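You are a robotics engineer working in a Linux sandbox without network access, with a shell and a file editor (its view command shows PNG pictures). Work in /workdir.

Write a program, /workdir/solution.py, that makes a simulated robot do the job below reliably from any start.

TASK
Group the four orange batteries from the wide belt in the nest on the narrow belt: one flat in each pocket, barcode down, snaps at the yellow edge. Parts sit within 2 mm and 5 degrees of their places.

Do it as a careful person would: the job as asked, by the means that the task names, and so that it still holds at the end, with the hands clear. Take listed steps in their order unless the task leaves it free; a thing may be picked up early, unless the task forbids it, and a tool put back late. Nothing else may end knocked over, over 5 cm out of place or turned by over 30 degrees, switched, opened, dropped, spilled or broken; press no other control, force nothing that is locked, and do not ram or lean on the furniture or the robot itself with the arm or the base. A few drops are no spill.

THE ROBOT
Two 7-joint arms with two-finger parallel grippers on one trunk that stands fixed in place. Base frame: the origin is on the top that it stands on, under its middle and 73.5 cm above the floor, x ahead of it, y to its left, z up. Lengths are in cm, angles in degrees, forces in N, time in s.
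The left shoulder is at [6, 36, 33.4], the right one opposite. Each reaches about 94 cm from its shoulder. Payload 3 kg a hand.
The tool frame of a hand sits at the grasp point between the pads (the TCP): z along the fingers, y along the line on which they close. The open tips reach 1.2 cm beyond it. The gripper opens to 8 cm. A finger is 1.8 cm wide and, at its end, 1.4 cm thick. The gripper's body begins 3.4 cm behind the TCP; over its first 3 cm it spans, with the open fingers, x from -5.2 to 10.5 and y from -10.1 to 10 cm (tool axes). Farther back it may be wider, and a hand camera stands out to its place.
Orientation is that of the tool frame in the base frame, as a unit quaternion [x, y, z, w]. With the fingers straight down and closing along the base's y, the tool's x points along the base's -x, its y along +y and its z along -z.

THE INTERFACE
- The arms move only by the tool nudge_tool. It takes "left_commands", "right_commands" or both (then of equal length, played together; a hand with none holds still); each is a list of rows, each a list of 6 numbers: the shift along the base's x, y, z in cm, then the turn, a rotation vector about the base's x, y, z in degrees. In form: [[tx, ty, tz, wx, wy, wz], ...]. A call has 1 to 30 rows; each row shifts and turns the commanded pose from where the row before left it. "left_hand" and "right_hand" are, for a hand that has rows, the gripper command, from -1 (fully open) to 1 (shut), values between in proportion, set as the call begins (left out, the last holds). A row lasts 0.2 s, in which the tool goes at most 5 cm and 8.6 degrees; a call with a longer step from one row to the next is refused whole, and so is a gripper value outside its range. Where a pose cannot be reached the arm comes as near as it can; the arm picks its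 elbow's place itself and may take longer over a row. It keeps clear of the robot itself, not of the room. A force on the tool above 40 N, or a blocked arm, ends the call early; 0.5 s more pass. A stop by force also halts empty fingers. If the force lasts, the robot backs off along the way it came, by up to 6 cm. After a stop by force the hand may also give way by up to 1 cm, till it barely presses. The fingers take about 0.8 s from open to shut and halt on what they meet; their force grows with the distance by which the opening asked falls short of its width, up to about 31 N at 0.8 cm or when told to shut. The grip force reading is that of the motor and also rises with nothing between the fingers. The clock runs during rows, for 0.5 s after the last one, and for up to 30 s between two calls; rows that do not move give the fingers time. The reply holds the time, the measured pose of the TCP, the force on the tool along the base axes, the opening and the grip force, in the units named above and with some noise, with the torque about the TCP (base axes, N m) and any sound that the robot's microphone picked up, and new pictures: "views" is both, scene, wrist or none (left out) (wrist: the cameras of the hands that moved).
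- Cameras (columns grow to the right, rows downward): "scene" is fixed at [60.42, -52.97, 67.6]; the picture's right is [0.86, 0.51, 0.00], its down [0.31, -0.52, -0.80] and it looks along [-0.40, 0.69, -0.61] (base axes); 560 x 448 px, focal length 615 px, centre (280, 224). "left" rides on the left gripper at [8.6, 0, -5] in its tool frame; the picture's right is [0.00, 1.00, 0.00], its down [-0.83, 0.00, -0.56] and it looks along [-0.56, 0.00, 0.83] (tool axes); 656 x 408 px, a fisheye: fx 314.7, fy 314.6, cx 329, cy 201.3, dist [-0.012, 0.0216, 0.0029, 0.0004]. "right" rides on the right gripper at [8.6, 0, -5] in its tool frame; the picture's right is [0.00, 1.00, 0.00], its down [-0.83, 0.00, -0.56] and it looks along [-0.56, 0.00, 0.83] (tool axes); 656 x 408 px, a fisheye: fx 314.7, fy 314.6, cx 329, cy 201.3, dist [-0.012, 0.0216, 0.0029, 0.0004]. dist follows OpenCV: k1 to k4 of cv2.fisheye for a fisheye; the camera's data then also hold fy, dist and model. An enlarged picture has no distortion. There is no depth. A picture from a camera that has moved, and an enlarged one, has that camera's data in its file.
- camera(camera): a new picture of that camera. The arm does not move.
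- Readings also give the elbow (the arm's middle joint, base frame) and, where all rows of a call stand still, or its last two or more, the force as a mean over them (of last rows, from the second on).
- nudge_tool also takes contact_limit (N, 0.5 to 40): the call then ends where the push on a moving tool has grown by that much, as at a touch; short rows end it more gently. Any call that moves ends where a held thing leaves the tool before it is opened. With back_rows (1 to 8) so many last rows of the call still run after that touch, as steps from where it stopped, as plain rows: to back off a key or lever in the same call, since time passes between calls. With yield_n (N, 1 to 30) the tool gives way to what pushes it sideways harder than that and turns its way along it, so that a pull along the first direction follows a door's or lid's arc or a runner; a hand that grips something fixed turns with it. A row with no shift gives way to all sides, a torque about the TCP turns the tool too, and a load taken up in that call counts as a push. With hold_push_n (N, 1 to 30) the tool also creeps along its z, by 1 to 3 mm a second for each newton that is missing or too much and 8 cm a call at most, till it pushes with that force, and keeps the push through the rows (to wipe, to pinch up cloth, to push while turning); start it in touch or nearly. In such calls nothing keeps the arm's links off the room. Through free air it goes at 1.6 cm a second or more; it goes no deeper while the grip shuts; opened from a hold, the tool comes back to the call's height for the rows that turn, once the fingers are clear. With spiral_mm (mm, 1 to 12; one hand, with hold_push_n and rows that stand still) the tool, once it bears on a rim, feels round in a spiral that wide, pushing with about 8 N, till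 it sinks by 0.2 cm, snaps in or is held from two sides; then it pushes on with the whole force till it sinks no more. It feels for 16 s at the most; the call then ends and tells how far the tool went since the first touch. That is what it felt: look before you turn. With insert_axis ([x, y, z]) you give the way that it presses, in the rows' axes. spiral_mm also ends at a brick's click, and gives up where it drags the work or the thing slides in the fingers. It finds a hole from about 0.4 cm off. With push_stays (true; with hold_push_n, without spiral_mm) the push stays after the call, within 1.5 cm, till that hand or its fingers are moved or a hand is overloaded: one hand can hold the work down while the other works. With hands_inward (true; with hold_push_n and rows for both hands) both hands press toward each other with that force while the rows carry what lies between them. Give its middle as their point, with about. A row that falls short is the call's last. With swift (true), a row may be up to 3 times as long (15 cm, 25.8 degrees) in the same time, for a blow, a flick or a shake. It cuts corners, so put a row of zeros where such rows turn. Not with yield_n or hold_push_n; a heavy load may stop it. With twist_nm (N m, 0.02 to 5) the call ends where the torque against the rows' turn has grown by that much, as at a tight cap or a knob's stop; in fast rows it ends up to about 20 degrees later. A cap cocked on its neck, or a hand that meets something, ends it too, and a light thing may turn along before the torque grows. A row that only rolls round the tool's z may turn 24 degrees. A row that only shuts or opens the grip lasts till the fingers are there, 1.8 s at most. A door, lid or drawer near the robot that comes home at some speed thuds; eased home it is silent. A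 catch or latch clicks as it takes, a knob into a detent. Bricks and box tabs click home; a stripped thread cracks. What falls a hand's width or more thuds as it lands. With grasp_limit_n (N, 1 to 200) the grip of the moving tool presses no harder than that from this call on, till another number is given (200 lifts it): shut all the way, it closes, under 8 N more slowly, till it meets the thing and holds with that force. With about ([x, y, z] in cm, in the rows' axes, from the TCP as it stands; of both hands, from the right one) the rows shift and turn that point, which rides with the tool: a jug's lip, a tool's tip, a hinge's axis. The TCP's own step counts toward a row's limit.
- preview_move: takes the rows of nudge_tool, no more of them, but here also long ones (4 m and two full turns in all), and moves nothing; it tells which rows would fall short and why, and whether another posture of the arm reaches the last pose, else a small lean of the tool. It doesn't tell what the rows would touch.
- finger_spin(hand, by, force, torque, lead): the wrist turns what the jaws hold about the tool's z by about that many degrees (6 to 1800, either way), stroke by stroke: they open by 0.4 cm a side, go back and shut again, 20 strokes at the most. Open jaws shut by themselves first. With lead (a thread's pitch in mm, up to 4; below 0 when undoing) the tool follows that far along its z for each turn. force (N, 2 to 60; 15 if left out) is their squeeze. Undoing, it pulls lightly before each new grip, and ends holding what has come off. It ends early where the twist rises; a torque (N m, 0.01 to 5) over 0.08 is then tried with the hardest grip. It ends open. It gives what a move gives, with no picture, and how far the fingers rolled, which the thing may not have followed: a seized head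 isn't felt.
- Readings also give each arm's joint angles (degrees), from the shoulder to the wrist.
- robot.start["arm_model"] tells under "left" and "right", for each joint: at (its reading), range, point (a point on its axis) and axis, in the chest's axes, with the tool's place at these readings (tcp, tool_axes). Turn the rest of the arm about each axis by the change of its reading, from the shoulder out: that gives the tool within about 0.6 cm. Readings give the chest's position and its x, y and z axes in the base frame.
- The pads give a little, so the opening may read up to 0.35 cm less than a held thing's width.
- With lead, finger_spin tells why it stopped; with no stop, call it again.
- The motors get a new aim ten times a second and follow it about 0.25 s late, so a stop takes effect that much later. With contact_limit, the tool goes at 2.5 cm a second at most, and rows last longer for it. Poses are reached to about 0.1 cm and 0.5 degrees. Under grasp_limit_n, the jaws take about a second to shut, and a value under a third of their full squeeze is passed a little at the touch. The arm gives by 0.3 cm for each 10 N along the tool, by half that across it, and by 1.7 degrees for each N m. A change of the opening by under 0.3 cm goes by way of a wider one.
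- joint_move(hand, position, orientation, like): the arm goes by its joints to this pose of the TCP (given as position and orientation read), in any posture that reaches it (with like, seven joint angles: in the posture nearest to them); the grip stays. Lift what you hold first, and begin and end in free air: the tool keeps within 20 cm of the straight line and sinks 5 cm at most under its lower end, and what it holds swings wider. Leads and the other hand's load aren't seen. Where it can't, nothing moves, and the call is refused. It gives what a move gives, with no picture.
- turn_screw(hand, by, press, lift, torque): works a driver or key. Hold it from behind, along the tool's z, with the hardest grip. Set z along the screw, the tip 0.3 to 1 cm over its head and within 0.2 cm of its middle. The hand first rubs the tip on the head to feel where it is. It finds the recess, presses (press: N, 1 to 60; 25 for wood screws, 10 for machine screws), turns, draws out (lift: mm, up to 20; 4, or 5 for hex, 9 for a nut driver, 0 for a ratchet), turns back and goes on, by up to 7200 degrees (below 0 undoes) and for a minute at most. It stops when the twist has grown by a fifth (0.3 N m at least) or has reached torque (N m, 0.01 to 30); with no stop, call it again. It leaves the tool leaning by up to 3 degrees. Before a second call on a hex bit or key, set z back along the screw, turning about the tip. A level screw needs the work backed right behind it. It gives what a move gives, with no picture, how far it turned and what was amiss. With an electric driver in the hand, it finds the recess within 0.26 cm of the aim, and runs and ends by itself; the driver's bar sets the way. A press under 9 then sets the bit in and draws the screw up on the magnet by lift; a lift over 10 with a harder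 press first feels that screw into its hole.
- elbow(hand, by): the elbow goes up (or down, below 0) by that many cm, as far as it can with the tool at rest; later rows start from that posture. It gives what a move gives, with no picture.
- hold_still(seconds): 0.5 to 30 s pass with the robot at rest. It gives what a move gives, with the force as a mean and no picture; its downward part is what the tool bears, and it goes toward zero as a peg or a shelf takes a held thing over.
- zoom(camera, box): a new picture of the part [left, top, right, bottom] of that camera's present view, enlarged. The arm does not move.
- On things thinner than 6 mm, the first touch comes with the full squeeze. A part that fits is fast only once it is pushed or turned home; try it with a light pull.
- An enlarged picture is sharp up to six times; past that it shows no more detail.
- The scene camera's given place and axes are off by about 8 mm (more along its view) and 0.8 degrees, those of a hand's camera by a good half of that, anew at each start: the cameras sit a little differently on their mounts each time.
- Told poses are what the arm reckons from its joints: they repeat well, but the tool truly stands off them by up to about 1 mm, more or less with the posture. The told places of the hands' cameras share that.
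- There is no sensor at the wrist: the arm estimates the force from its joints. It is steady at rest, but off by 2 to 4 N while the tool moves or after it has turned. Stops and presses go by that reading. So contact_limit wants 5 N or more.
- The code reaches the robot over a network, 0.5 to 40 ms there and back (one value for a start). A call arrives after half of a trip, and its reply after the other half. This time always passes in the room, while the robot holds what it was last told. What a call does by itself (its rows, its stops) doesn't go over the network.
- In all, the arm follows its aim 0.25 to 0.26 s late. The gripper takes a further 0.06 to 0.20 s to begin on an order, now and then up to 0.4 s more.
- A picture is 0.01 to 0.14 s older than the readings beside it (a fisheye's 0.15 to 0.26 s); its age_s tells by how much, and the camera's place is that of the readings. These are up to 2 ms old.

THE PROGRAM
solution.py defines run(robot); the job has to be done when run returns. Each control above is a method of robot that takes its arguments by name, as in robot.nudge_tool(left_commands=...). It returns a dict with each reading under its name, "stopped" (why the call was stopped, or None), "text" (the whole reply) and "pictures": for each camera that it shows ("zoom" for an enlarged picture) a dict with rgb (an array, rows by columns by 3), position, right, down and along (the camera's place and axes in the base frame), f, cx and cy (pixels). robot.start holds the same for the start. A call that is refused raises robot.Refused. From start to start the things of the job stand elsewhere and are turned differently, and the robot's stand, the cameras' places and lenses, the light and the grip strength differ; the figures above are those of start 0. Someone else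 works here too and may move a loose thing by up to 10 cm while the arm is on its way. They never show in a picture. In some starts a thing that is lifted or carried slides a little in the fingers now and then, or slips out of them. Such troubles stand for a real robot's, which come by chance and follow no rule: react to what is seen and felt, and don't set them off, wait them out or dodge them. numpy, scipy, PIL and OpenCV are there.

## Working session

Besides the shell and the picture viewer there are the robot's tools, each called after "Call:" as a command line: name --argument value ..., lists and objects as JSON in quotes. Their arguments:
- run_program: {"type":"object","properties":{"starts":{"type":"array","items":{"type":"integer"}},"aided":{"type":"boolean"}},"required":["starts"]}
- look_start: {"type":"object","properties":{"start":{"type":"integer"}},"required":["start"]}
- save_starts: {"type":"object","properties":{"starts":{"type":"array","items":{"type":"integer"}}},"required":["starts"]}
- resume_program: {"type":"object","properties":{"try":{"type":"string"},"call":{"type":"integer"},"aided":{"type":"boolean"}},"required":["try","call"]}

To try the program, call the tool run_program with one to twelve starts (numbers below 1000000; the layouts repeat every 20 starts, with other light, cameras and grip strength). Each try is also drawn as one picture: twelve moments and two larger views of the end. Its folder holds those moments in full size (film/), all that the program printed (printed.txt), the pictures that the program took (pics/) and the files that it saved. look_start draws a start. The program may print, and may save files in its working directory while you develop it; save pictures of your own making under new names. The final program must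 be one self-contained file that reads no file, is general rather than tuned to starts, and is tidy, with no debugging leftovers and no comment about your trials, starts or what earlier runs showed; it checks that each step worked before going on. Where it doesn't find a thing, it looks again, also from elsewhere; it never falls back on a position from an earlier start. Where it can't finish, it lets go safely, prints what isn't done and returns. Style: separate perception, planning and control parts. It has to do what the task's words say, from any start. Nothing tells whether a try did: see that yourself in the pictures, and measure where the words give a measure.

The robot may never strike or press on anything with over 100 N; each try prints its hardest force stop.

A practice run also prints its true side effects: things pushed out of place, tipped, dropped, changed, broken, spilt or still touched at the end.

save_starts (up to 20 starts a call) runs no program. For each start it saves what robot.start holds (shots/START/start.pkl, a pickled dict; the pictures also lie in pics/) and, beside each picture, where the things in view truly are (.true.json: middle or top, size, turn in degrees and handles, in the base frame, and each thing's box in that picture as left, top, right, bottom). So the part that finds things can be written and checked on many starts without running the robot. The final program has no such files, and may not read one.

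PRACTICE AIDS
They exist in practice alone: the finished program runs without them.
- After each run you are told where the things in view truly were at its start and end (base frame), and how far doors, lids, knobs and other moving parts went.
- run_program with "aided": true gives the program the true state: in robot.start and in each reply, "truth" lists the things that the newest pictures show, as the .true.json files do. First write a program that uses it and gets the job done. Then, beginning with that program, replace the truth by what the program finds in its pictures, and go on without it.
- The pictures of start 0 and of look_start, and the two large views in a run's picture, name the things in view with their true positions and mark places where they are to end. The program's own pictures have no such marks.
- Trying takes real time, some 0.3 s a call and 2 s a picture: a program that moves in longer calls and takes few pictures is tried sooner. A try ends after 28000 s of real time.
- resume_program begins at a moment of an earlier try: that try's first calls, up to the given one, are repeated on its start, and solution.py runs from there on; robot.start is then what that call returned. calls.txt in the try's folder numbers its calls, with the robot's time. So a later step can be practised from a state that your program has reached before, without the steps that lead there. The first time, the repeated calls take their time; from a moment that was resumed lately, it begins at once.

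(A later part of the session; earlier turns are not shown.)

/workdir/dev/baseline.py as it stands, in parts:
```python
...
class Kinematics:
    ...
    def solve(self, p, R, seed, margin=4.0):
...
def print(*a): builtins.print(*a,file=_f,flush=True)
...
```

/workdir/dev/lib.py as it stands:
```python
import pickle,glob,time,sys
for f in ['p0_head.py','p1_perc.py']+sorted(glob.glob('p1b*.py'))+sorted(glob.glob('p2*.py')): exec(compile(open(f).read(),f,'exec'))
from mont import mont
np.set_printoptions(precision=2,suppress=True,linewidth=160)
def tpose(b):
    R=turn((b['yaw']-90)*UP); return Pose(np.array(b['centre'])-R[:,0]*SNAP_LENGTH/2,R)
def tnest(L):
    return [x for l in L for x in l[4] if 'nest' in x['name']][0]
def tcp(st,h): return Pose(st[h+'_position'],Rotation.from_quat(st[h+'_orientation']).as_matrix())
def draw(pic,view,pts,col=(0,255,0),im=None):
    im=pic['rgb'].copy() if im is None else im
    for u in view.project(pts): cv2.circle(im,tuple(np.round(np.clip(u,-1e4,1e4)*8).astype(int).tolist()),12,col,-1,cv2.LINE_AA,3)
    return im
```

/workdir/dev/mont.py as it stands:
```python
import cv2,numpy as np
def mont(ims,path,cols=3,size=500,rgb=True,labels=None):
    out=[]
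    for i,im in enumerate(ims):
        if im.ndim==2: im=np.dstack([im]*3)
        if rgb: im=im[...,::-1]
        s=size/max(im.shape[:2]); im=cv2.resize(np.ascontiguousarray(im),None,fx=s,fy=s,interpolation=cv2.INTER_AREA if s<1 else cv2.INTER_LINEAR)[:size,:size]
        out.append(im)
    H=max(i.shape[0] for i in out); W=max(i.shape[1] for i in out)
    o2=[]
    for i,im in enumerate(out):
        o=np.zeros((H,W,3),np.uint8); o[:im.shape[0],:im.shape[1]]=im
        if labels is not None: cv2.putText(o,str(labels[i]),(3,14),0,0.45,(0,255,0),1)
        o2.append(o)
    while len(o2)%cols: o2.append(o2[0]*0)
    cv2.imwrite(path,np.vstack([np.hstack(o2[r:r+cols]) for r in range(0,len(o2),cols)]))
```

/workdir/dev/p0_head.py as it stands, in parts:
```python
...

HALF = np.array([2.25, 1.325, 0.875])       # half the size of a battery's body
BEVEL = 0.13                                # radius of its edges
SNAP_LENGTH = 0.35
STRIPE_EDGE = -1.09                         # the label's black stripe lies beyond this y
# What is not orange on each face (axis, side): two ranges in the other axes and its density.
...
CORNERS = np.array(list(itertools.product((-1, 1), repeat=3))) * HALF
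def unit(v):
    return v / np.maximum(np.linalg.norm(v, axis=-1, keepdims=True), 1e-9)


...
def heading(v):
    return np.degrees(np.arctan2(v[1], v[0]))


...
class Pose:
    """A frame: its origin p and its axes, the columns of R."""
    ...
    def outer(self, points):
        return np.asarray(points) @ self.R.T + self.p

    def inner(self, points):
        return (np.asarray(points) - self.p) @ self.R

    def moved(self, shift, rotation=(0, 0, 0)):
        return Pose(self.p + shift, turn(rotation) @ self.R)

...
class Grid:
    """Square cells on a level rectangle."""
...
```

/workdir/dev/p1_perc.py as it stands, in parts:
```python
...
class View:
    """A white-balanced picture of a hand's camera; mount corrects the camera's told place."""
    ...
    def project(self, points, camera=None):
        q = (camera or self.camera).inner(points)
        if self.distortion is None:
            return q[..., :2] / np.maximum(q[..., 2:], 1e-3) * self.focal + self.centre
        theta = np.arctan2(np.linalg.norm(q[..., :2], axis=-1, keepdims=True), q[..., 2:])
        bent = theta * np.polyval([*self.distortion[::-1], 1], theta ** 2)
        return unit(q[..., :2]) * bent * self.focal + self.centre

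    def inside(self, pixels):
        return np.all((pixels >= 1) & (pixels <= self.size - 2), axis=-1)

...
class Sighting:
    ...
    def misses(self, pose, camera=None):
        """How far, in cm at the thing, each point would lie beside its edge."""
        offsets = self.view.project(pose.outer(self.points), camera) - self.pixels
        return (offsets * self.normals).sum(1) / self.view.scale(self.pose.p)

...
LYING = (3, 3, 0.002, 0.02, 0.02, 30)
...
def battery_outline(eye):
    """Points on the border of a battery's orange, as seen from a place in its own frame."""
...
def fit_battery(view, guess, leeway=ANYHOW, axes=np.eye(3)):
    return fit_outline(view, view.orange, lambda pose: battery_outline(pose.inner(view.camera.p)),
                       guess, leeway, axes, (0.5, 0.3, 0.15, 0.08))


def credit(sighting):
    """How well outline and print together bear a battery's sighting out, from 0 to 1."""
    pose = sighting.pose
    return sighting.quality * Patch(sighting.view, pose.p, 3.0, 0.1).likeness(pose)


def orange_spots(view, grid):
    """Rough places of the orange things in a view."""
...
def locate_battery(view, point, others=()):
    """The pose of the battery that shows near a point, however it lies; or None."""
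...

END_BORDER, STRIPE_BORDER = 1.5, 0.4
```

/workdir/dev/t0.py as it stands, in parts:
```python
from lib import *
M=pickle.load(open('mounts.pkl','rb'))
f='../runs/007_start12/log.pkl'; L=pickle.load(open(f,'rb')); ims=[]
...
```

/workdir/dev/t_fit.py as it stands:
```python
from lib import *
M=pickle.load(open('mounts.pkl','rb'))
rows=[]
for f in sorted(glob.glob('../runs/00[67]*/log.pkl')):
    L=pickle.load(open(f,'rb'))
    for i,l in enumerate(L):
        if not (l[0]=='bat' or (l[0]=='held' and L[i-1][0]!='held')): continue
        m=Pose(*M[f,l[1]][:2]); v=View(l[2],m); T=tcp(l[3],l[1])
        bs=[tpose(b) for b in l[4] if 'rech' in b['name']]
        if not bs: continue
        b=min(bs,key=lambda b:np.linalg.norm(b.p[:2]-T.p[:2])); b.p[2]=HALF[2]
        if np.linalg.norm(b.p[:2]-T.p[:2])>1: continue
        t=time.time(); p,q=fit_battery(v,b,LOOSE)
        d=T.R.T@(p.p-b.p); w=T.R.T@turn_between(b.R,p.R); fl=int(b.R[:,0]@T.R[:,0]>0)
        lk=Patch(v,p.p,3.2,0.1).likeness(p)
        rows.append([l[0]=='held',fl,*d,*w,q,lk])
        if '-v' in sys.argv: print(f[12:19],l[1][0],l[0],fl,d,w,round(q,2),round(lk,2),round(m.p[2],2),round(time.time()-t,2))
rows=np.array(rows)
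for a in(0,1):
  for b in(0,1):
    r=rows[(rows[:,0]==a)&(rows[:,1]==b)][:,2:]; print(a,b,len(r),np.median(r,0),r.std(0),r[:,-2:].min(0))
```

View /tmp/m.png

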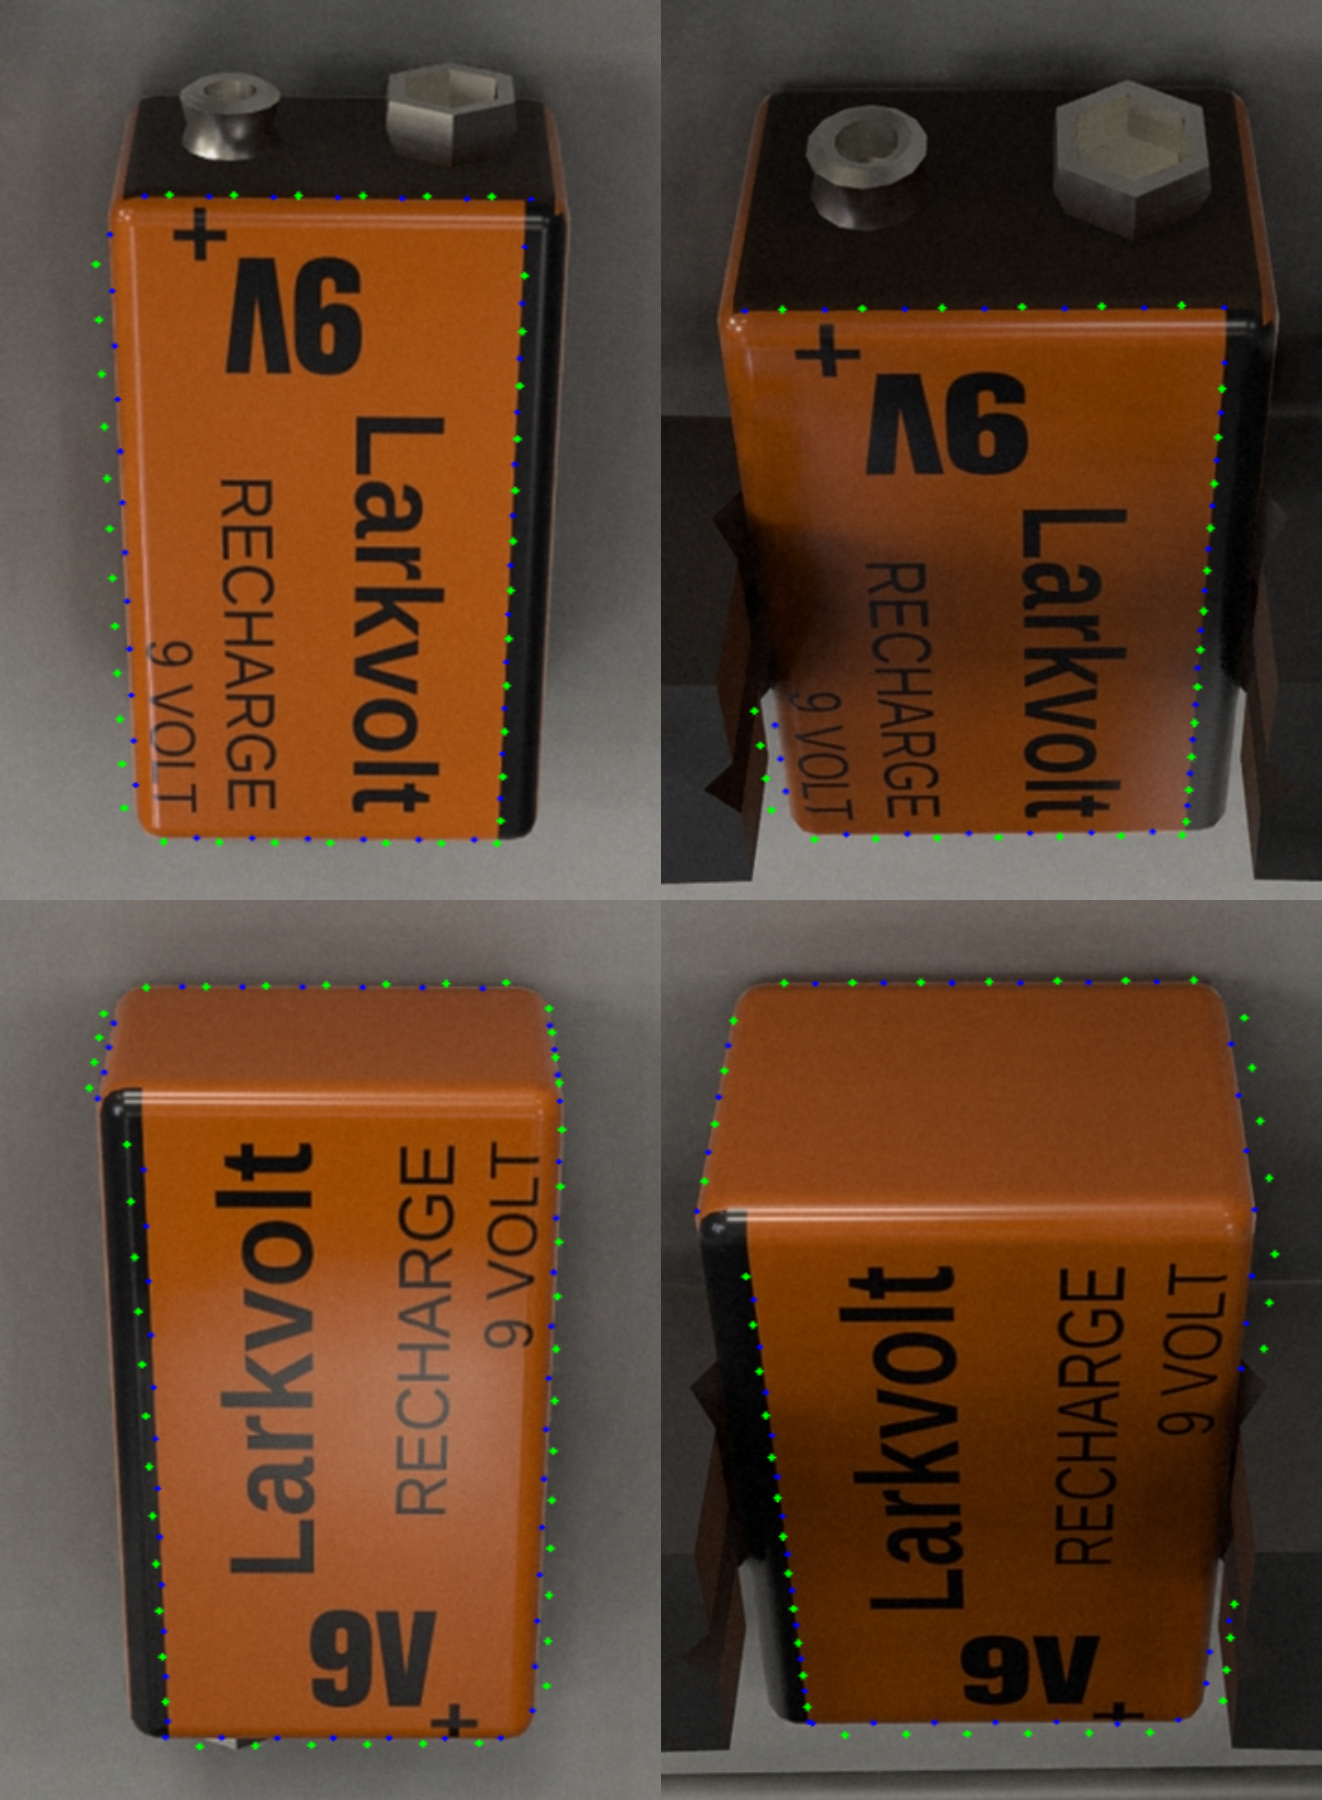

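```bash
cd /workdir/dev; cat > t_model.py <<'E'
from lib import *
import lib
M=pickle.load(open('mounts.pkl','rb'))
D=[]
for f in sorted(glob.glob('../runs/00[467]*/log.pkl')):
    L=pickle.load(open(f,'rb'))
    for i,l in enumerate(L):
        if l[1]=='scene' or l[2].get('model')=='fisheye': continue
        if '004' not in f and not (l[0]=='bat' or (l[0]=='held' and L[i-1][0]!='held')): continue
        if '004' not in f and i%3: continue
        m=Pose(*M[f.replace('004','006'),l[1]][:2]); v=View(l[2],m); T=tcp(l[3],l[1])
        bs=[tpose(b) for b in (l[4] or []) if 'rech' in b['name']]
        bs=[b for b in bs if b.p[2]<1 and v.inside(v.project(b.outer(CORNERS))).all()]
        for b in bs:
            b.p[2]=HALF[2]
            s=fit_battery(v,b)
            if s.quality<0.7: continue
            o=battery_outline(s.pose.inner(v.camera.p)); E={}
            for p,u,e in zip(s.points,s.pixels,s.misses(s.pose)):
                if abs(e)>0.04: continue
                k=np.linalg.norm(o[0]-p,axis=1).argmin(); key=tuple((np.sign(p)*(1-np.abs(o[1][k]))).astype(int).tolist()+o[2][k].astype(int).tolist())
                E.setdefault(key,[]).append(v.camera.R@unit(np.r_[(u-v.centre)/v.focal,1]))
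            D.append((v.camera.p,fit_battery(v,b,LYING).pose,{k:np.array(x) for k,x in E.items()},f[8:11],l[0]))
print(len(D),[(d[3],d[4]) for d in D if d[3]=='004'])
def one(d,x):
    eye,pose,E=d[:3]; pose=pose.moved([x[0],x[1],lib.HALF[2]-pose.p[2]+x[3]],[x[4],x[5],x[2]]); e=pose.inner(eye); o=battery_outline(e); lines={}
    for p,a,n in zip(*o): lines[tuple((np.sign(p)*(1-np.abs(a))).astype(int).tolist()+n.astype(int).tolist())]=(p*(1-np.abs(a)),a)
    r=[]
    for k,rays in E.items():
        if k not in lines: r.append(np.zeros(len(rays))); continue
        p,a=lines[k]; n=unit(np.cross(p-e,a)); r.append((rays@pose.R)@n*np.linalg.norm(p-e)/0.01/np.sqrt(len(rays))*2)
    return np.concatenate(r+[[x[3]/0.05,x[4]/0.2,x[5]/0.2]])
def setp(p): lib.HALF[:]=p[:3]; lib.BEVEL,lib.STRIPE_EDGE,lib.END_BORDER=p[3:]
P=np.array([2.25,1.29,.85,.13,-1.05,1.3]); X=np.zeros((len(D),6))
for it in range(5):
    A=np.zeros((6,6));B=np.zeros(6);cost=0
    for j,d in enumerate(D):
        setp(P)
        for _ in range(2):
            r=one(d,X[j]); J=np.array([(one(d,X[j]+1e-4*e)-r)/1e-4 for e in np.eye(6)]).T; X[j]-=np.linalg.lstsq(J,r,rcond=None)[0]
        r=one(d,X[j]); K=[]
        for e in np.eye(6): setp(P+1e-4*e); K.append((one(d,X[j])-r)/1e-4)
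        K=np.array(K).T; K-=J@np.linalg.lstsq(J,K,rcond=None)[0]; A+=K.T@K; B+=K.T@r; cost+=r@r
    A[5,5]+=100; P-=np.linalg.solve(A,B); P[5]=min(P[5],1.56); print(round(cost/len(D),1),P.round(3).tolist(),np.sqrt(np.diag(np.linalg.inv(A))).round(3).tolist())
E
python t_model.py
```

```text
43 [('004', 'bat'), ('004', 'bat'), ('004', 'bat'), ('004', 'bat'), ('004', 'held')]
45.1 [2.24, 1.292, 0.835, 0.128, -1.047, 0.816] [0.003, 0.002, 0.005, 0.013, 0.002, 0.069]
34.9 [2.262, 1.298, 0.844, 0.187, -1.045, 0.656] [0.005, 0.002, 0.005, 0.016, 0.002, 0.054]
34.4 [2.267, 1.298, 0.842, 0.187, -1.045, 0.634] [0.005, 0.002, 0.005, 0.016, 0.002, 0.046]
34.2 [2.268, 1.298, 0.842, 0.187, -1.045, 0.625] [0.005, 0.002, 0.005, 0.016, 0.002, 0.047]
34.2 [2.268, 1.298, 0.842, 0.188, -1.045, 0.621] [0.005, 0.002, 0.005, 0.016, 0.002, 0.047]
```

```bash
cd /workdir/dev; sed -i 's/^HALF = np.array(\[2.25, 1.325, 0.875\])   /HALF = np.array([2.25, 1.3, 0.85])      /; s/^SNAP_LENGTH = 0.35/SNAP_LENGTH = 0.3/; s/^STRIPE_EDGE = -1.09 /STRIPE_EDGE = -1.045/; s/^BEVEL = 0.13/BEVEL = 0.15/' p0_head.py; sed -i 's/^END_BORDER, STRIPE_BORDER = 1.5/END_BORDER, STRIPE_BORDER = 0.8/' p1_perc.py; sed -i 's/P=np.array(\[2.25,1.29,.85,.13,-1.05,1.3\])/P=np.array([2.25,1.3,.85,.15,-1.05,.8])/; s/A\[5,5\]+=100;/A[5,5]+=100; A[:3,:3]+=np.eye(3)*1e9;/' t_model.py; cat >> t_model.py <<'E'
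setp(P)
for j,d in enumerate(D): print(d[3],d[4],len(d[2]),round((one(d,X[j])**2).sum(),1),X[j][3:])
E
python t_model.py; sed -i 's/p,q=fit_battery(v,b,LOOSE)/s=fit_battery(v,b); p,q=s.pose,s.quality/' t_fit.py; python t_fit.py
```

```text
43 [('004', 'bat'), ('004', 'bat'), ('004', 'bat'), ('004', 'bat'), ('004', 'held')]
58.8 [2.25, 1.3, 0.85, 0.183, -1.04, 1.108] [0.0, 0.0, 0.0, 0.004, 0.001, 0.038]
55.3 [2.25, 1.3, 0.85, 0.178, -1.041, 1.148] [0.0, 0.0, 0.0, 0.004, 0.001, 0.035]
55.2 [2.25, 1.3, 0.85, 0.178, -1.041, 1.163] [0.0, 0.0, 0.0, 0.004, 0.001, 0.037]
55.2 [2.25, 1.3, 0.85, 0.178, -1.041, 1.169] [0.0, 0.0, 0.0, 0.004, 0.001, 0.038]
55.2 [2.25, 1.3, 0.85, 0.178, -1.041, 1.171] [0.0, 0.0, 0.0, 0.004, 0.001, 0.038]
004 bat 4 2.6 [ 0.03 -0.01  0.02]
004 bat 6 6.9 [0.02 0.01 0.05]
004 bat 10 2062.9 [-0.22 -0.1   0.77]
004 bat 6 4.8 [ 0.06 -0.02  0.1 ]
004 held 6 18.1 [ 0.04 -0.06 -0.04]
006 bat 6 4.0 [-0.01  0.03  0.04]
006 bat 6 1.6 [ 0.04 -0.02  0.05]
006 bat 4 1.1 [ 0.02 -0.06 -0.03]
007 bat 6 1.1 [ 0.03 -0.02  0.02]
007 held 6 19.3 [-0.01  0.16  0.12]
007 bat 6 4.1 [-0.01 -0.02  0.1 ]
007 bat 6 2.0 [-0.03  0.04 -0.  ]
007 held 4 14.8 [-0.05 -0.21 -0.  ]
007 bat 6 1.8 [ 0.01  0.03 -0.01]
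007 held 4 14.3 [-0.02 -0.14 -0.  ]
007 bat 6 3.0 [ 0.06 -0.06 -0.01]
007 bat 6 2.9 [-0.02  0.02  0.09]
007 bat 6 3.0 [0.   0.04 0.01]
007 held 4 6.4 [-0.01 -0.19 -0.  ]
007 bat 6 0.8 [-0.01  0.04 -0.02]
007 held 6 24.5 [-0.03 -0.    0.24]
007 bat 4 1.6 [ 0.03 -0.04 -0.04]
007 bat 6 1.0 [ 0.02  0.01 -0.05]
007 held 6 12.9 [ 0.03 -0.04  0.1 ]
007 bat 6 4.9 [ 0.03 -0.05  0.11]
007 bat 6 1.9 [-0.01 -0.04  0.01]
007 held 6 6.9 [0.   0.02 0.09]
007 bat 6 3.0 [ 0.01 -0.03  0.05]
007 held 4 15.3 [-0.03 -0.33 -0.04]
007 bat 4 0.2 [-0.01  0.02  0.02]
007 bat 6 11.2 [-0.04 -0.08 -0.11]
007 held 6 18.8 [ 0.   -0.03  0.43]
007 bat 6 4.8 [0.01 0.11 0.02]
007 bat 6 6.0 [-0.09 -0.03 -0.03]
007 held 6 19.6 [-0.01  0.17  0.1 ]
007 bat 6 10.6 [-0.01  0.06  0.09]
007 held 6 4.0 [-0.02  0.04  0.03]
007 bat 6 2.3 [-0.    0.06 -0.  ]
007 held 6 27.1 [-0.03  0.14 -0.02]
007 bat 4 1.0 [-0.   -0.08  0.02]
007 bat 6 3.1 [ 0.07 -0.02 -0.02]
007 bat 6 1.8 [ 0.03  0.01 -0.03]
007 held 6 16.2 [ 0.01 -0.12 -0.05]
0 0 39 [ 0.03  0.    0.04 -0.12  0.12  0.05  1.    0.82] [0.07 0.07 0.04 0.19 0.41 0.34 0.   0.05] [0.98 0.69]
0 1 14 [ 0.04  0.03  0.04 -0.1  -1.01  0.14  1.    0.93] [0.06 0.05 0.05 0.23 0.38 0.26 0.   0.03] [1.   0.84]
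1 0 36 [ 0.02  0.02  0.04  0.17 -0.    0.18  0.9   0.83] [0.07 0.08 0.03 0.25 0.36 0.29 0.06 0.12] [0.73 0.48]
1 1 13 [ 0.02  0.05  0.05 -0.13 -1.07  0.03  0.89  0.94] [0.13 0.05 0.04 0.25 2.28 0.33 0.06 0.26] [0.7 0. ]
```

```bash
cd /workdir/dev; sed -i 's/^print(len(D),.*/D=[d for d in D if len(d[2])<=6]/' t_model.py; python t_model.py | head -5;  sed 's/A\[:3,:3\]+=np.eye(3)\*1e9;//' t_model.py > t1.py; python t1.py | head -5
```

```text
11.2 [2.25, 1.3, 0.85, 0.175, -1.04, 1.135] [0.0, 0.0, 0.0, 0.004, 0.001, 0.038]
7.4 [2.25, 1.3, 0.85, 0.17, -1.041, 1.17] [0.0, 0.0, 0.0, 0.004, 0.001, 0.038]
7.3 [2.25, 1.3, 0.85, 0.17, -1.041, 1.179] [0.0, 0.0, 0.0, 0.004, 0.001, 0.039]
7.3 [2.25, 1.3, 0.85, 0.17, -1.041, 1.18] [0.0, 0.0, 0.0, 0.004, 0.001, 0.04]
7.3 [2.25, 1.3, 0.85, 0.17, -1.041, 1.181] [0.0, 0.0, 0.0, 0.004, 0.001, 0.04]
11.2 [2.258, 1.301, 0.852, 0.196, -1.04, 1.081] [0.005, 0.002, 0.005, 0.017, 0.002, 0.049]
7.1 [2.256, 1.3, 0.853, 0.191, -1.04, 1.099] [0.004, 0.002, 0.005, 0.017, 0.002, 0.044]
7.1 [2.256, 1.3, 0.853, 0.19, -1.04, 1.105] [0.004, 0.002, 0.005, 0.016, 0.002, 0.046]
7.1 [2.256, 1.3, 0.853, 0.189, -1.04, 1.107] [0.004, 0.002, 0.005, 0.016, 0.002, 0.047]
7.1 [2.256, 1.3, 0.853, 0.189, -1.04, 1.108] [0.004, 0.002, 0.005, 0.016, 0.002, 0.047]
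```

```bash
cd /workdir/dev; sed -i 's/^STRIPE_EDGE = -1.045/STRIPE_EDGE = -1.04 /; s/^BEVEL = 0.15/BEVEL = 0.17/' p0_head.py; sed -i 's/^END_BORDER, STRIPE_BORDER = 0.8/END_BORDER, STRIPE_BORDER = 1.18/' p1_perc.py; python t_fit.py
cat >> lib.py <<'E'
def box(im,v,p,col=(0,255,0)):
    c=v.project(p.outer(CORNERS)).round().astype(int)
    for i in range(8):
        for k in (1,2,4):
            if not i&k: cv2.line(im,tuple(c[i].tolist()),tuple(c[i|k].tolist()),col,1,cv2.LINE_AA)
    a=v.project(p.outer([[0,0,.85],[3,0,.85],[0,0,2]])).round().astype(int).tolist()
    cv2.line(im,a[0],a[1],(255,0,0),2); cv2.line(im,a[0],a[2],(0,0,255),2); return im
AREA_=Grid((2,-65),(85,80),0.25)
E
cat > t_loc.py <<'E'
from lib import *
M=pickle.load(open('mounts.pkl','rb'))
L=pickle.load(open('../runs/009_start4/log.pkl','rb')); ims=[];lab=[]
for l in L:
    if l[0] not in('odd','held'): continue
    v=View(l[2],Pose(*M['../runs/007_start4/log.pkl',l[1]][:2])); im=l[2]['rgb'].copy(); found=[]; t=time.time()
    for p in orange_spots(v,AREA_):
        b=locate_battery(v,p,found)
        if b: found.append(b); box(im,v,b); s=fit_battery(v,b); print(len(ims),b.p,b.R[2],round(s.quality,2),round(credit(s),2),round(time.time()-t,1))
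        else: print(len(ims),'none',p)
    ims.append(im); lab.append(len(lab))
mont(ims,'/tmp/m.png',5,340,labels=lab)
E
python t_loc.py
```

```text
0 0 39 [ 0.05  0.    0.01 -0.2   0.07  0.06  1.    0.82] [0.07 0.07 0.04 0.19 0.42 0.34 0.   0.05] [0.99 0.69]
0 1 14 [ 0.03  0.03  0.01 -0.09  0.18  0.17  1.    0.95] [0.06 0.05 0.05 0.23 0.37 0.26 0.   0.03] [1.   0.85]
1 0 36 [ 0.05  0.02  0.02  0.15 -0.05  0.19  0.91  0.83] [0.07 0.08 0.03 0.25 0.38 0.29 0.06 0.11] [0.73 0.5 ]
1 1 13 [-0.01  0.05  0.02 -0.12 -0.22 -0.01  0.89  0.93] [0.08 0.05 0.04 0.15 0.42 0.23 0.04 0.25] [0.84 0.  ]
0 [34.19 -5.81  0.85] [-0.  0.  1.] 1.0 0.81 0.3
2 [38.16 -6.73  0.61] [0.56 0.83 0.01] 0.76 0.74 1.7
3 [38.05 -5.72  1.3 ] [ 0. -1. -0.] 0.99 0.73 0.3
4 [38.   -5.2   0.31] [-0.08  1.    0.01] 0.9 0.75 0.3
6 [33.58 -5.17  1.07] [ 0.13 -0.01 -0.99] 0.0 0.0 1.5
10 [30.6  -5.93  1.3 ] [-0. -1. -0.] 0.99 0.82 0.3
12 [37.91 -5.82  0.85] [ 0.  0. -1.] 1.0 0.91 0.3
13 [37.92 -5.85  0.85] [ 0. -0. -1.] 0.93 0.81 0.4
14 [37.9  -5.94  0.85] [ 0. -0. -1.] 0.99 -0.01 1.8
14 [38.31 -5.77  4.88] [1.   0.05 0.02] 0.74 0.71 2.1
15 [49.86 -6.81  2.16] [-0.61 -0.    0.79] 1.0 0.81 0.3
16 [49.89 -6.82  2.06] [-0.61  0.01  0.8 ] 1.0 0.8 1.8
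17 [49.86 -6.99  2.35] [-0.61 -0.01  0.79] 1.0 0.68 0.3
18 [52.46  1.63  2.71] [-0.12 -0.06  0.99] 1.0 0.82 0.3
19 [52.5   1.59  2.35] [-0.19 -0.01  0.98] 0.96 0.89 0.3
20 [52.62  1.55  2.61] [-0.21 -0.01  0.98] 0.93 0.86 0.3
21 [38.18 -2.04  1.3 ] [-0.  1. -0.] 1.0 0.78 0.3
22 [38.18 -2.03  1.3 ] [ 0. -1. -0.] 0.9 0.79 0.3
23 [38.21 -1.96  1.3 ] [ 0. -1. -0.] 0.97 0.6 0.3
```

View /tmp/m.png

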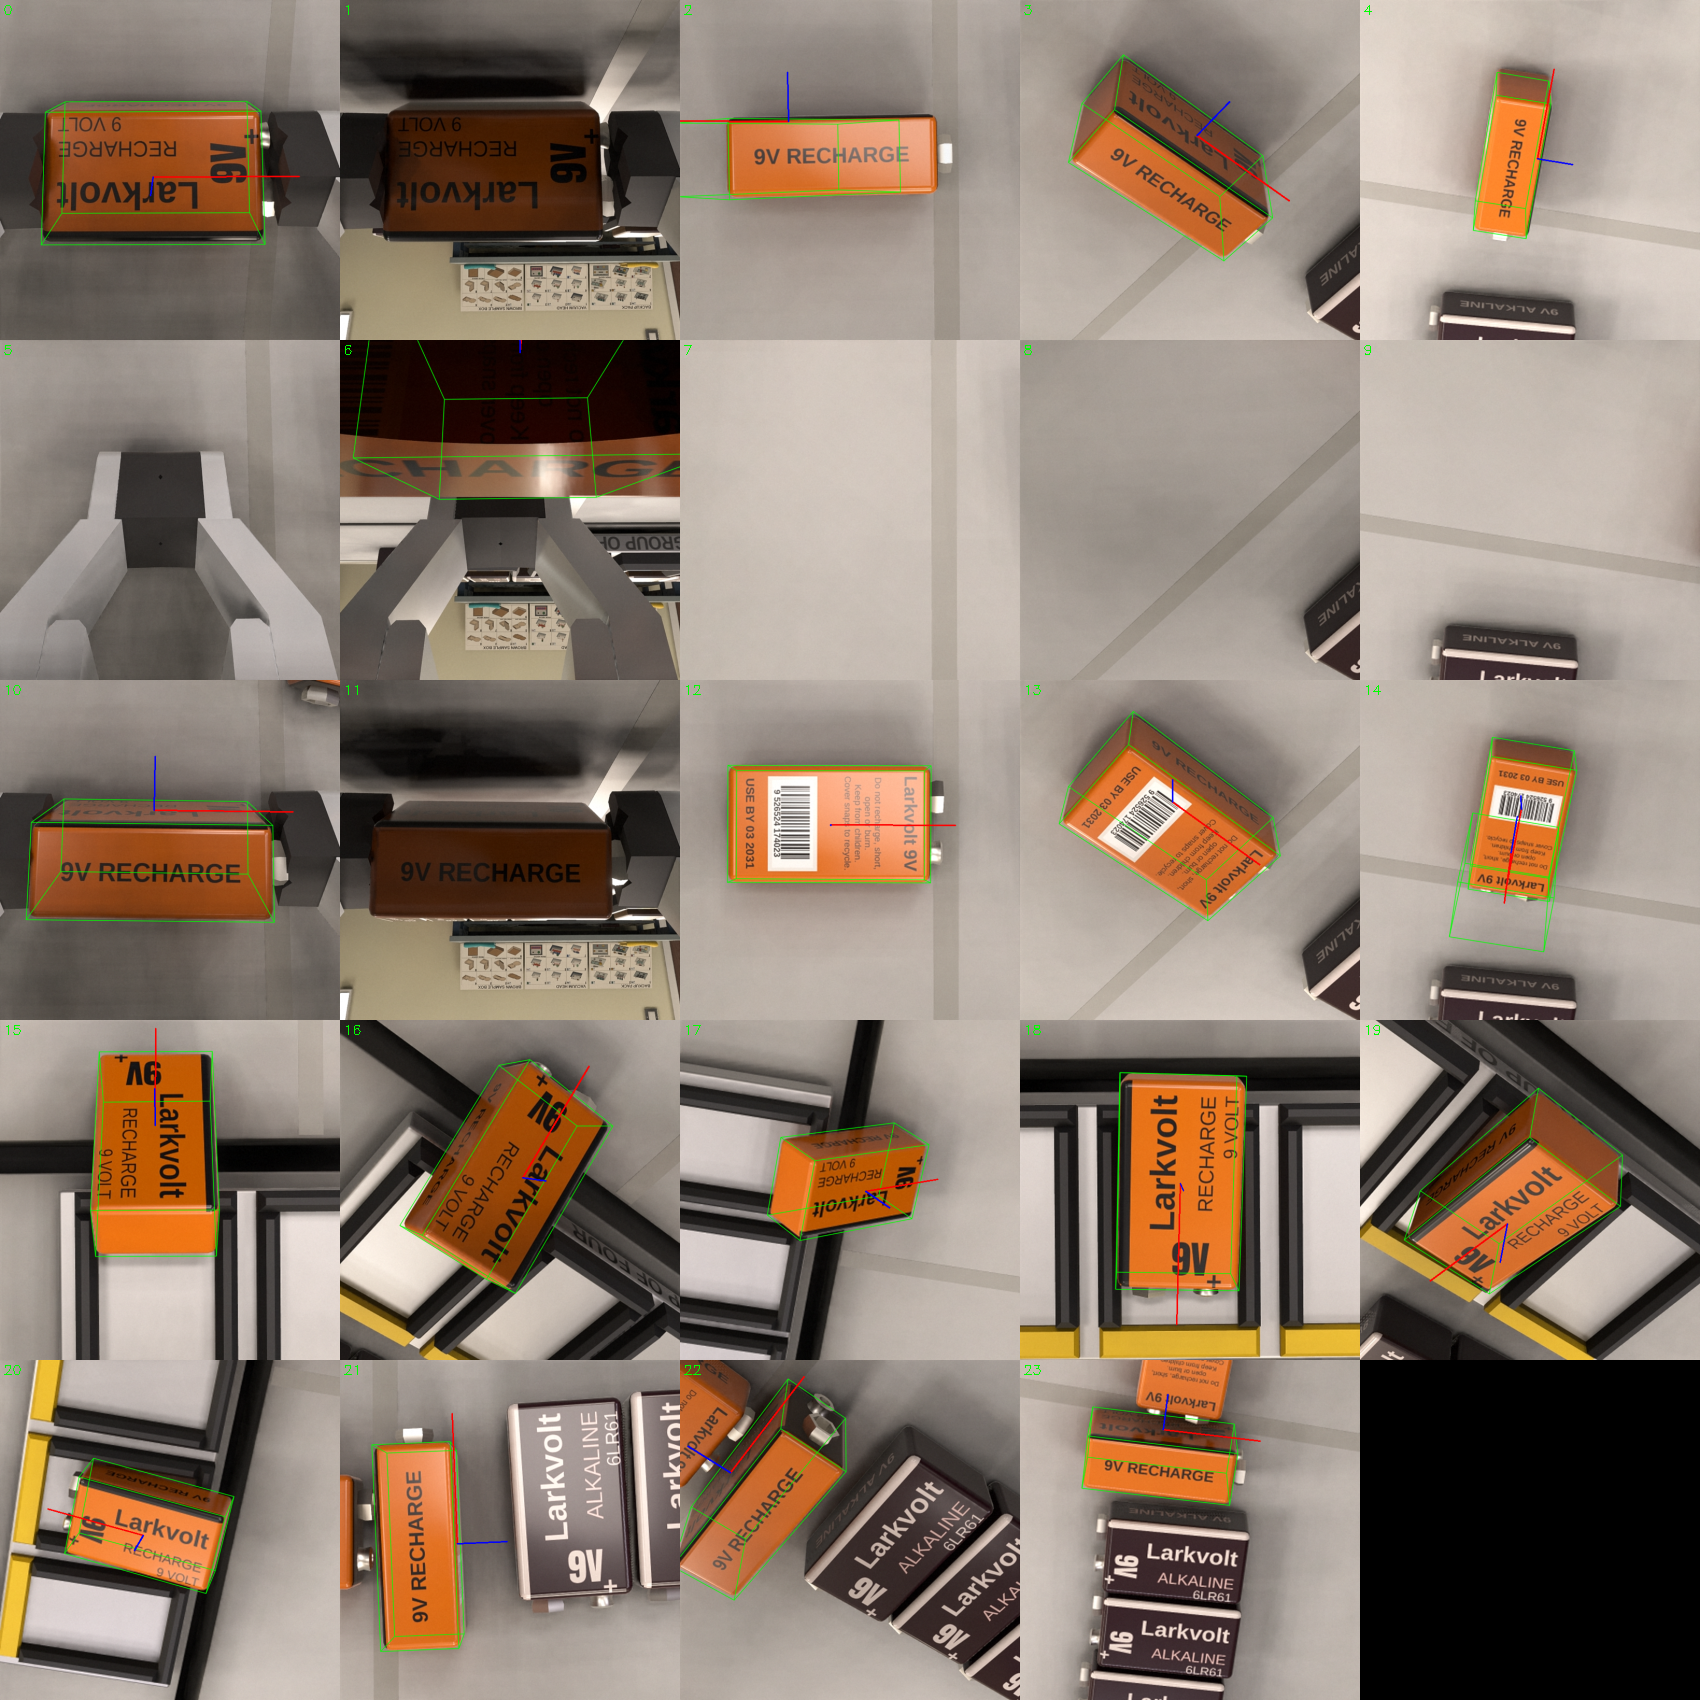

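```bash
cd /workdir/dev; cat > t0.py <<'E'
from lib import *
import lib
M=pickle.load(open('mounts.pkl','rb'))
L=[l for l in pickle.load(open('../runs/009_start4/log.pkl','rb')) if l[0] in('odd','held')]
of=lib.fit_battery
def fb(view,guess,*a):
    s=of(view,guess,*a)
    if cnt[0]<8: print('  ',guess.p,guess.R[2],round(heading(guess.R[:,0])),'->',s.pose.p,s.pose.R[2],round(s.quality,2),round(credit(s),2))
    cnt[0]+=1
    return s
lib.fit_battery=fb
for i in (2,4,14,21):
    l=L[i]; v=View(l[2],Pose(*M['../runs/007_start4/log.pkl',l[1]][:2])); sp=orange_spots(v,AREA_); print(i,sp); cnt=[0]
    locate_battery(v,sp[0])
E
python t0.py
```

```text
2 [array([38.25, -5.75,  1.3 ])]
   [38.12 -5.74  1.6 ] [ 0. -1.  0.] 96 -> [38.16 -5.67  1.41] [ 0.04 -1.   -0.04] 1.0 0.55
   [38.12 -5.74  1.6 ] [0. 1. 0.] 96 -> [38.2  -5.71  1.23] [-0.01  1.    0.01] 0.95 0.56
   [38.12 -5.74  1.6 ] [0. 1. 0.] -84 -> [37.87 -5.72  1.34] [0.   0.96 0.27] 1.0 0.33
   [38.25 -5.75  1.6 ] [ 0. -1.  0.] -84 -> [38.15 -5.62  1.37] [-0.1  -0.99 -0.06] 1.0 0.52
   [37.73 -5.75  1.15] [0. 0. 1.] -84 -> [37.55 -5.69  2.04] [-0.07 -0.69  0.72] 0.46 0.0
   [38.51 -5.62  1.15] [0. 0. 1.] 96 -> [38.77 -5.68  2.11] [ 0.08 -0.68  0.73] 0.47 0.0
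   [38.25 -5.75  1.6 ] [ 0. -1.  0.] -108 -> [38.15 -5.7   1.37] [-0.01 -1.   -0.06] 1.0 0.53
   [38.12 -5.74  1.6 ] [ 0. -1.  0.] 72 -> [38.16 -5.66  1.42] [ 0.05 -1.   -0.04] 1.0 0.56
4 [array([38.  , -5.62,  1.3 ])]
   [38.05 -5.89  1.6 ] [ 0. -1.  0.] 96 -> [38.09 -5.94  1.92] [-0.28 -0.96  0.01] 0.93 -0.1
   [38.05 -5.89  1.6 ] [0. 1. 0.] 96 -> [38.05 -5.59  1.06] [-0.09  1.   -0.02] 0.93 -0.08
   [38.07 -6.03  1.6 ] [0. 1. 0.] -96 -> [37.98 -5.28  0.48] [0.04 1.   0.05] 0.9 0.75
   [38.2  -6.01  1.6 ] [ 0. -1.  0.] -84 -> [38.23 -6.37  2.6 ] [ 0.06 -1.   -0.01] 1.0 0.62
   [38.4  -5.64  1.15] [0. 0. 1.] 96 -> [38.95 -7.33  4.99] [ 0.34 -0.65  0.68] 0.45 0.0
   [38.2  -6.01  1.6 ] [0. 1. 0.] -72 -> [38.   -5.2   0.31] [-0.08  1.    0.01] 0.95 0.8
   [37.73 -5.6   1.15] [0. 0. 1.] -84 -> [37.26 -4.15 -1.14] [-0.41 -0.61  0.68] 0.5 0.07
   [37.92 -5.92  1.6 ] [ 0. -1.  0.] -108 -> [38.23 -6.37  2.59] [ 0.06 -1.   -0.01] 1.0 0.62
14 [array([38.  , -7.88,  1.3 ]), array([38.  , -4.88,  1.3 ])]
   [37.93 -5.95  1.15] [ 0.  0. -1.] 96 -> [37.88 -5.59  0.78] [-0.37 -0.05 -0.93] 0.99 -0.01
   [37.72 -6.28  1.15] [0. 0. 1.] -96 -> [38.04 -7.52  4.23] [ 0.17 -0.03  0.98] 0.97 0.21
   [38.09 -6.07  1.15] [0. 0. 1.] 96 -> [38.29 -7.4   4.39] [-0.37  0.05  0.93] 0.92 0.19
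   [38.09 -6.07  1.15] [ 0.  0. -1.] 72 -> [37.88 -5.59  0.78] [-0.37 -0.05 -0.93] 0.99 -0.01
   [37.78 -6.61  1.6 ] [0. 1. 0.] -96 -> [38.07 -7.15  3.12] [ 0.1   0.94 -0.32] 0.62 0.1
   [37.78 -6.61  1.6 ] [ 0. -1.  0.] -96 -> [37.94 -6.37  1.5 ] [ 0.   -0.92  0.4 ] 0.47 0.08
   [37.82 -6.03  1.6 ] [0. 1. 0.] 84 -> [38.16 -7.7   4.1 ] [-0.12  0.95  0.3 ] 0.6 -0.04
   [37.69 -6.05  1.6 ] [ 0. -1.  0.] 84 -> [37.94 -6.34  1.68] [ 0.35 -0.86 -0.38] 0.85 0.18
21 [array([38.18, -2.1 ,  1.3 ])]
   [38.17 -2.08  1.6 ] [ 0. -1.  0.] 180 -> [38.12 -2.07  1.47] [ 0.06 -1.    0.04] 1.0 0.77
   [38.17 -1.95  1.6 ] [0. 1. 0.] 0 -> [38.2  -2.13  1.23] [0.01 0.99 0.11] 0.99 0.78
   [38.17 -1.95  1.6 ] [0. 1. 0.] 180 -> [38.2  -2.13  1.22] [-0.02  0.99 -0.11] 1.0 0.78
   [38.17 -1.95  1.6 ] [ 0. -1.  0.] 0 -> [38.11 -2.07  1.42] [-0.09 -0.99 -0.14] 1.0 0.56
   [38.18 -2.65  1.15] [0. 0. 1.] 0 -> [38.25 -2.41  1.83] [0.1  0.05 0.99] 0.66 0.11
   [38.18 -2.51  1.15] [ 0.  0. -1.] 180 -> [38.2  -2.49  1.8 ] [ 0.   -0.05 -1.  ] 0.64 0.02
   [38.18 -2.38  1.15] [0. 0. 1.] -168 -> [38.16 -2.23  1.86] [0.06 0.06 1.  ] 0.62 -0.09
   [38.18 -2.51  1.15] [ 0.  0. -1.] 0 -> [38.2  -2.49  1.79] [-0.01  0.05 -1.  ] 0.64 -0.01
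```

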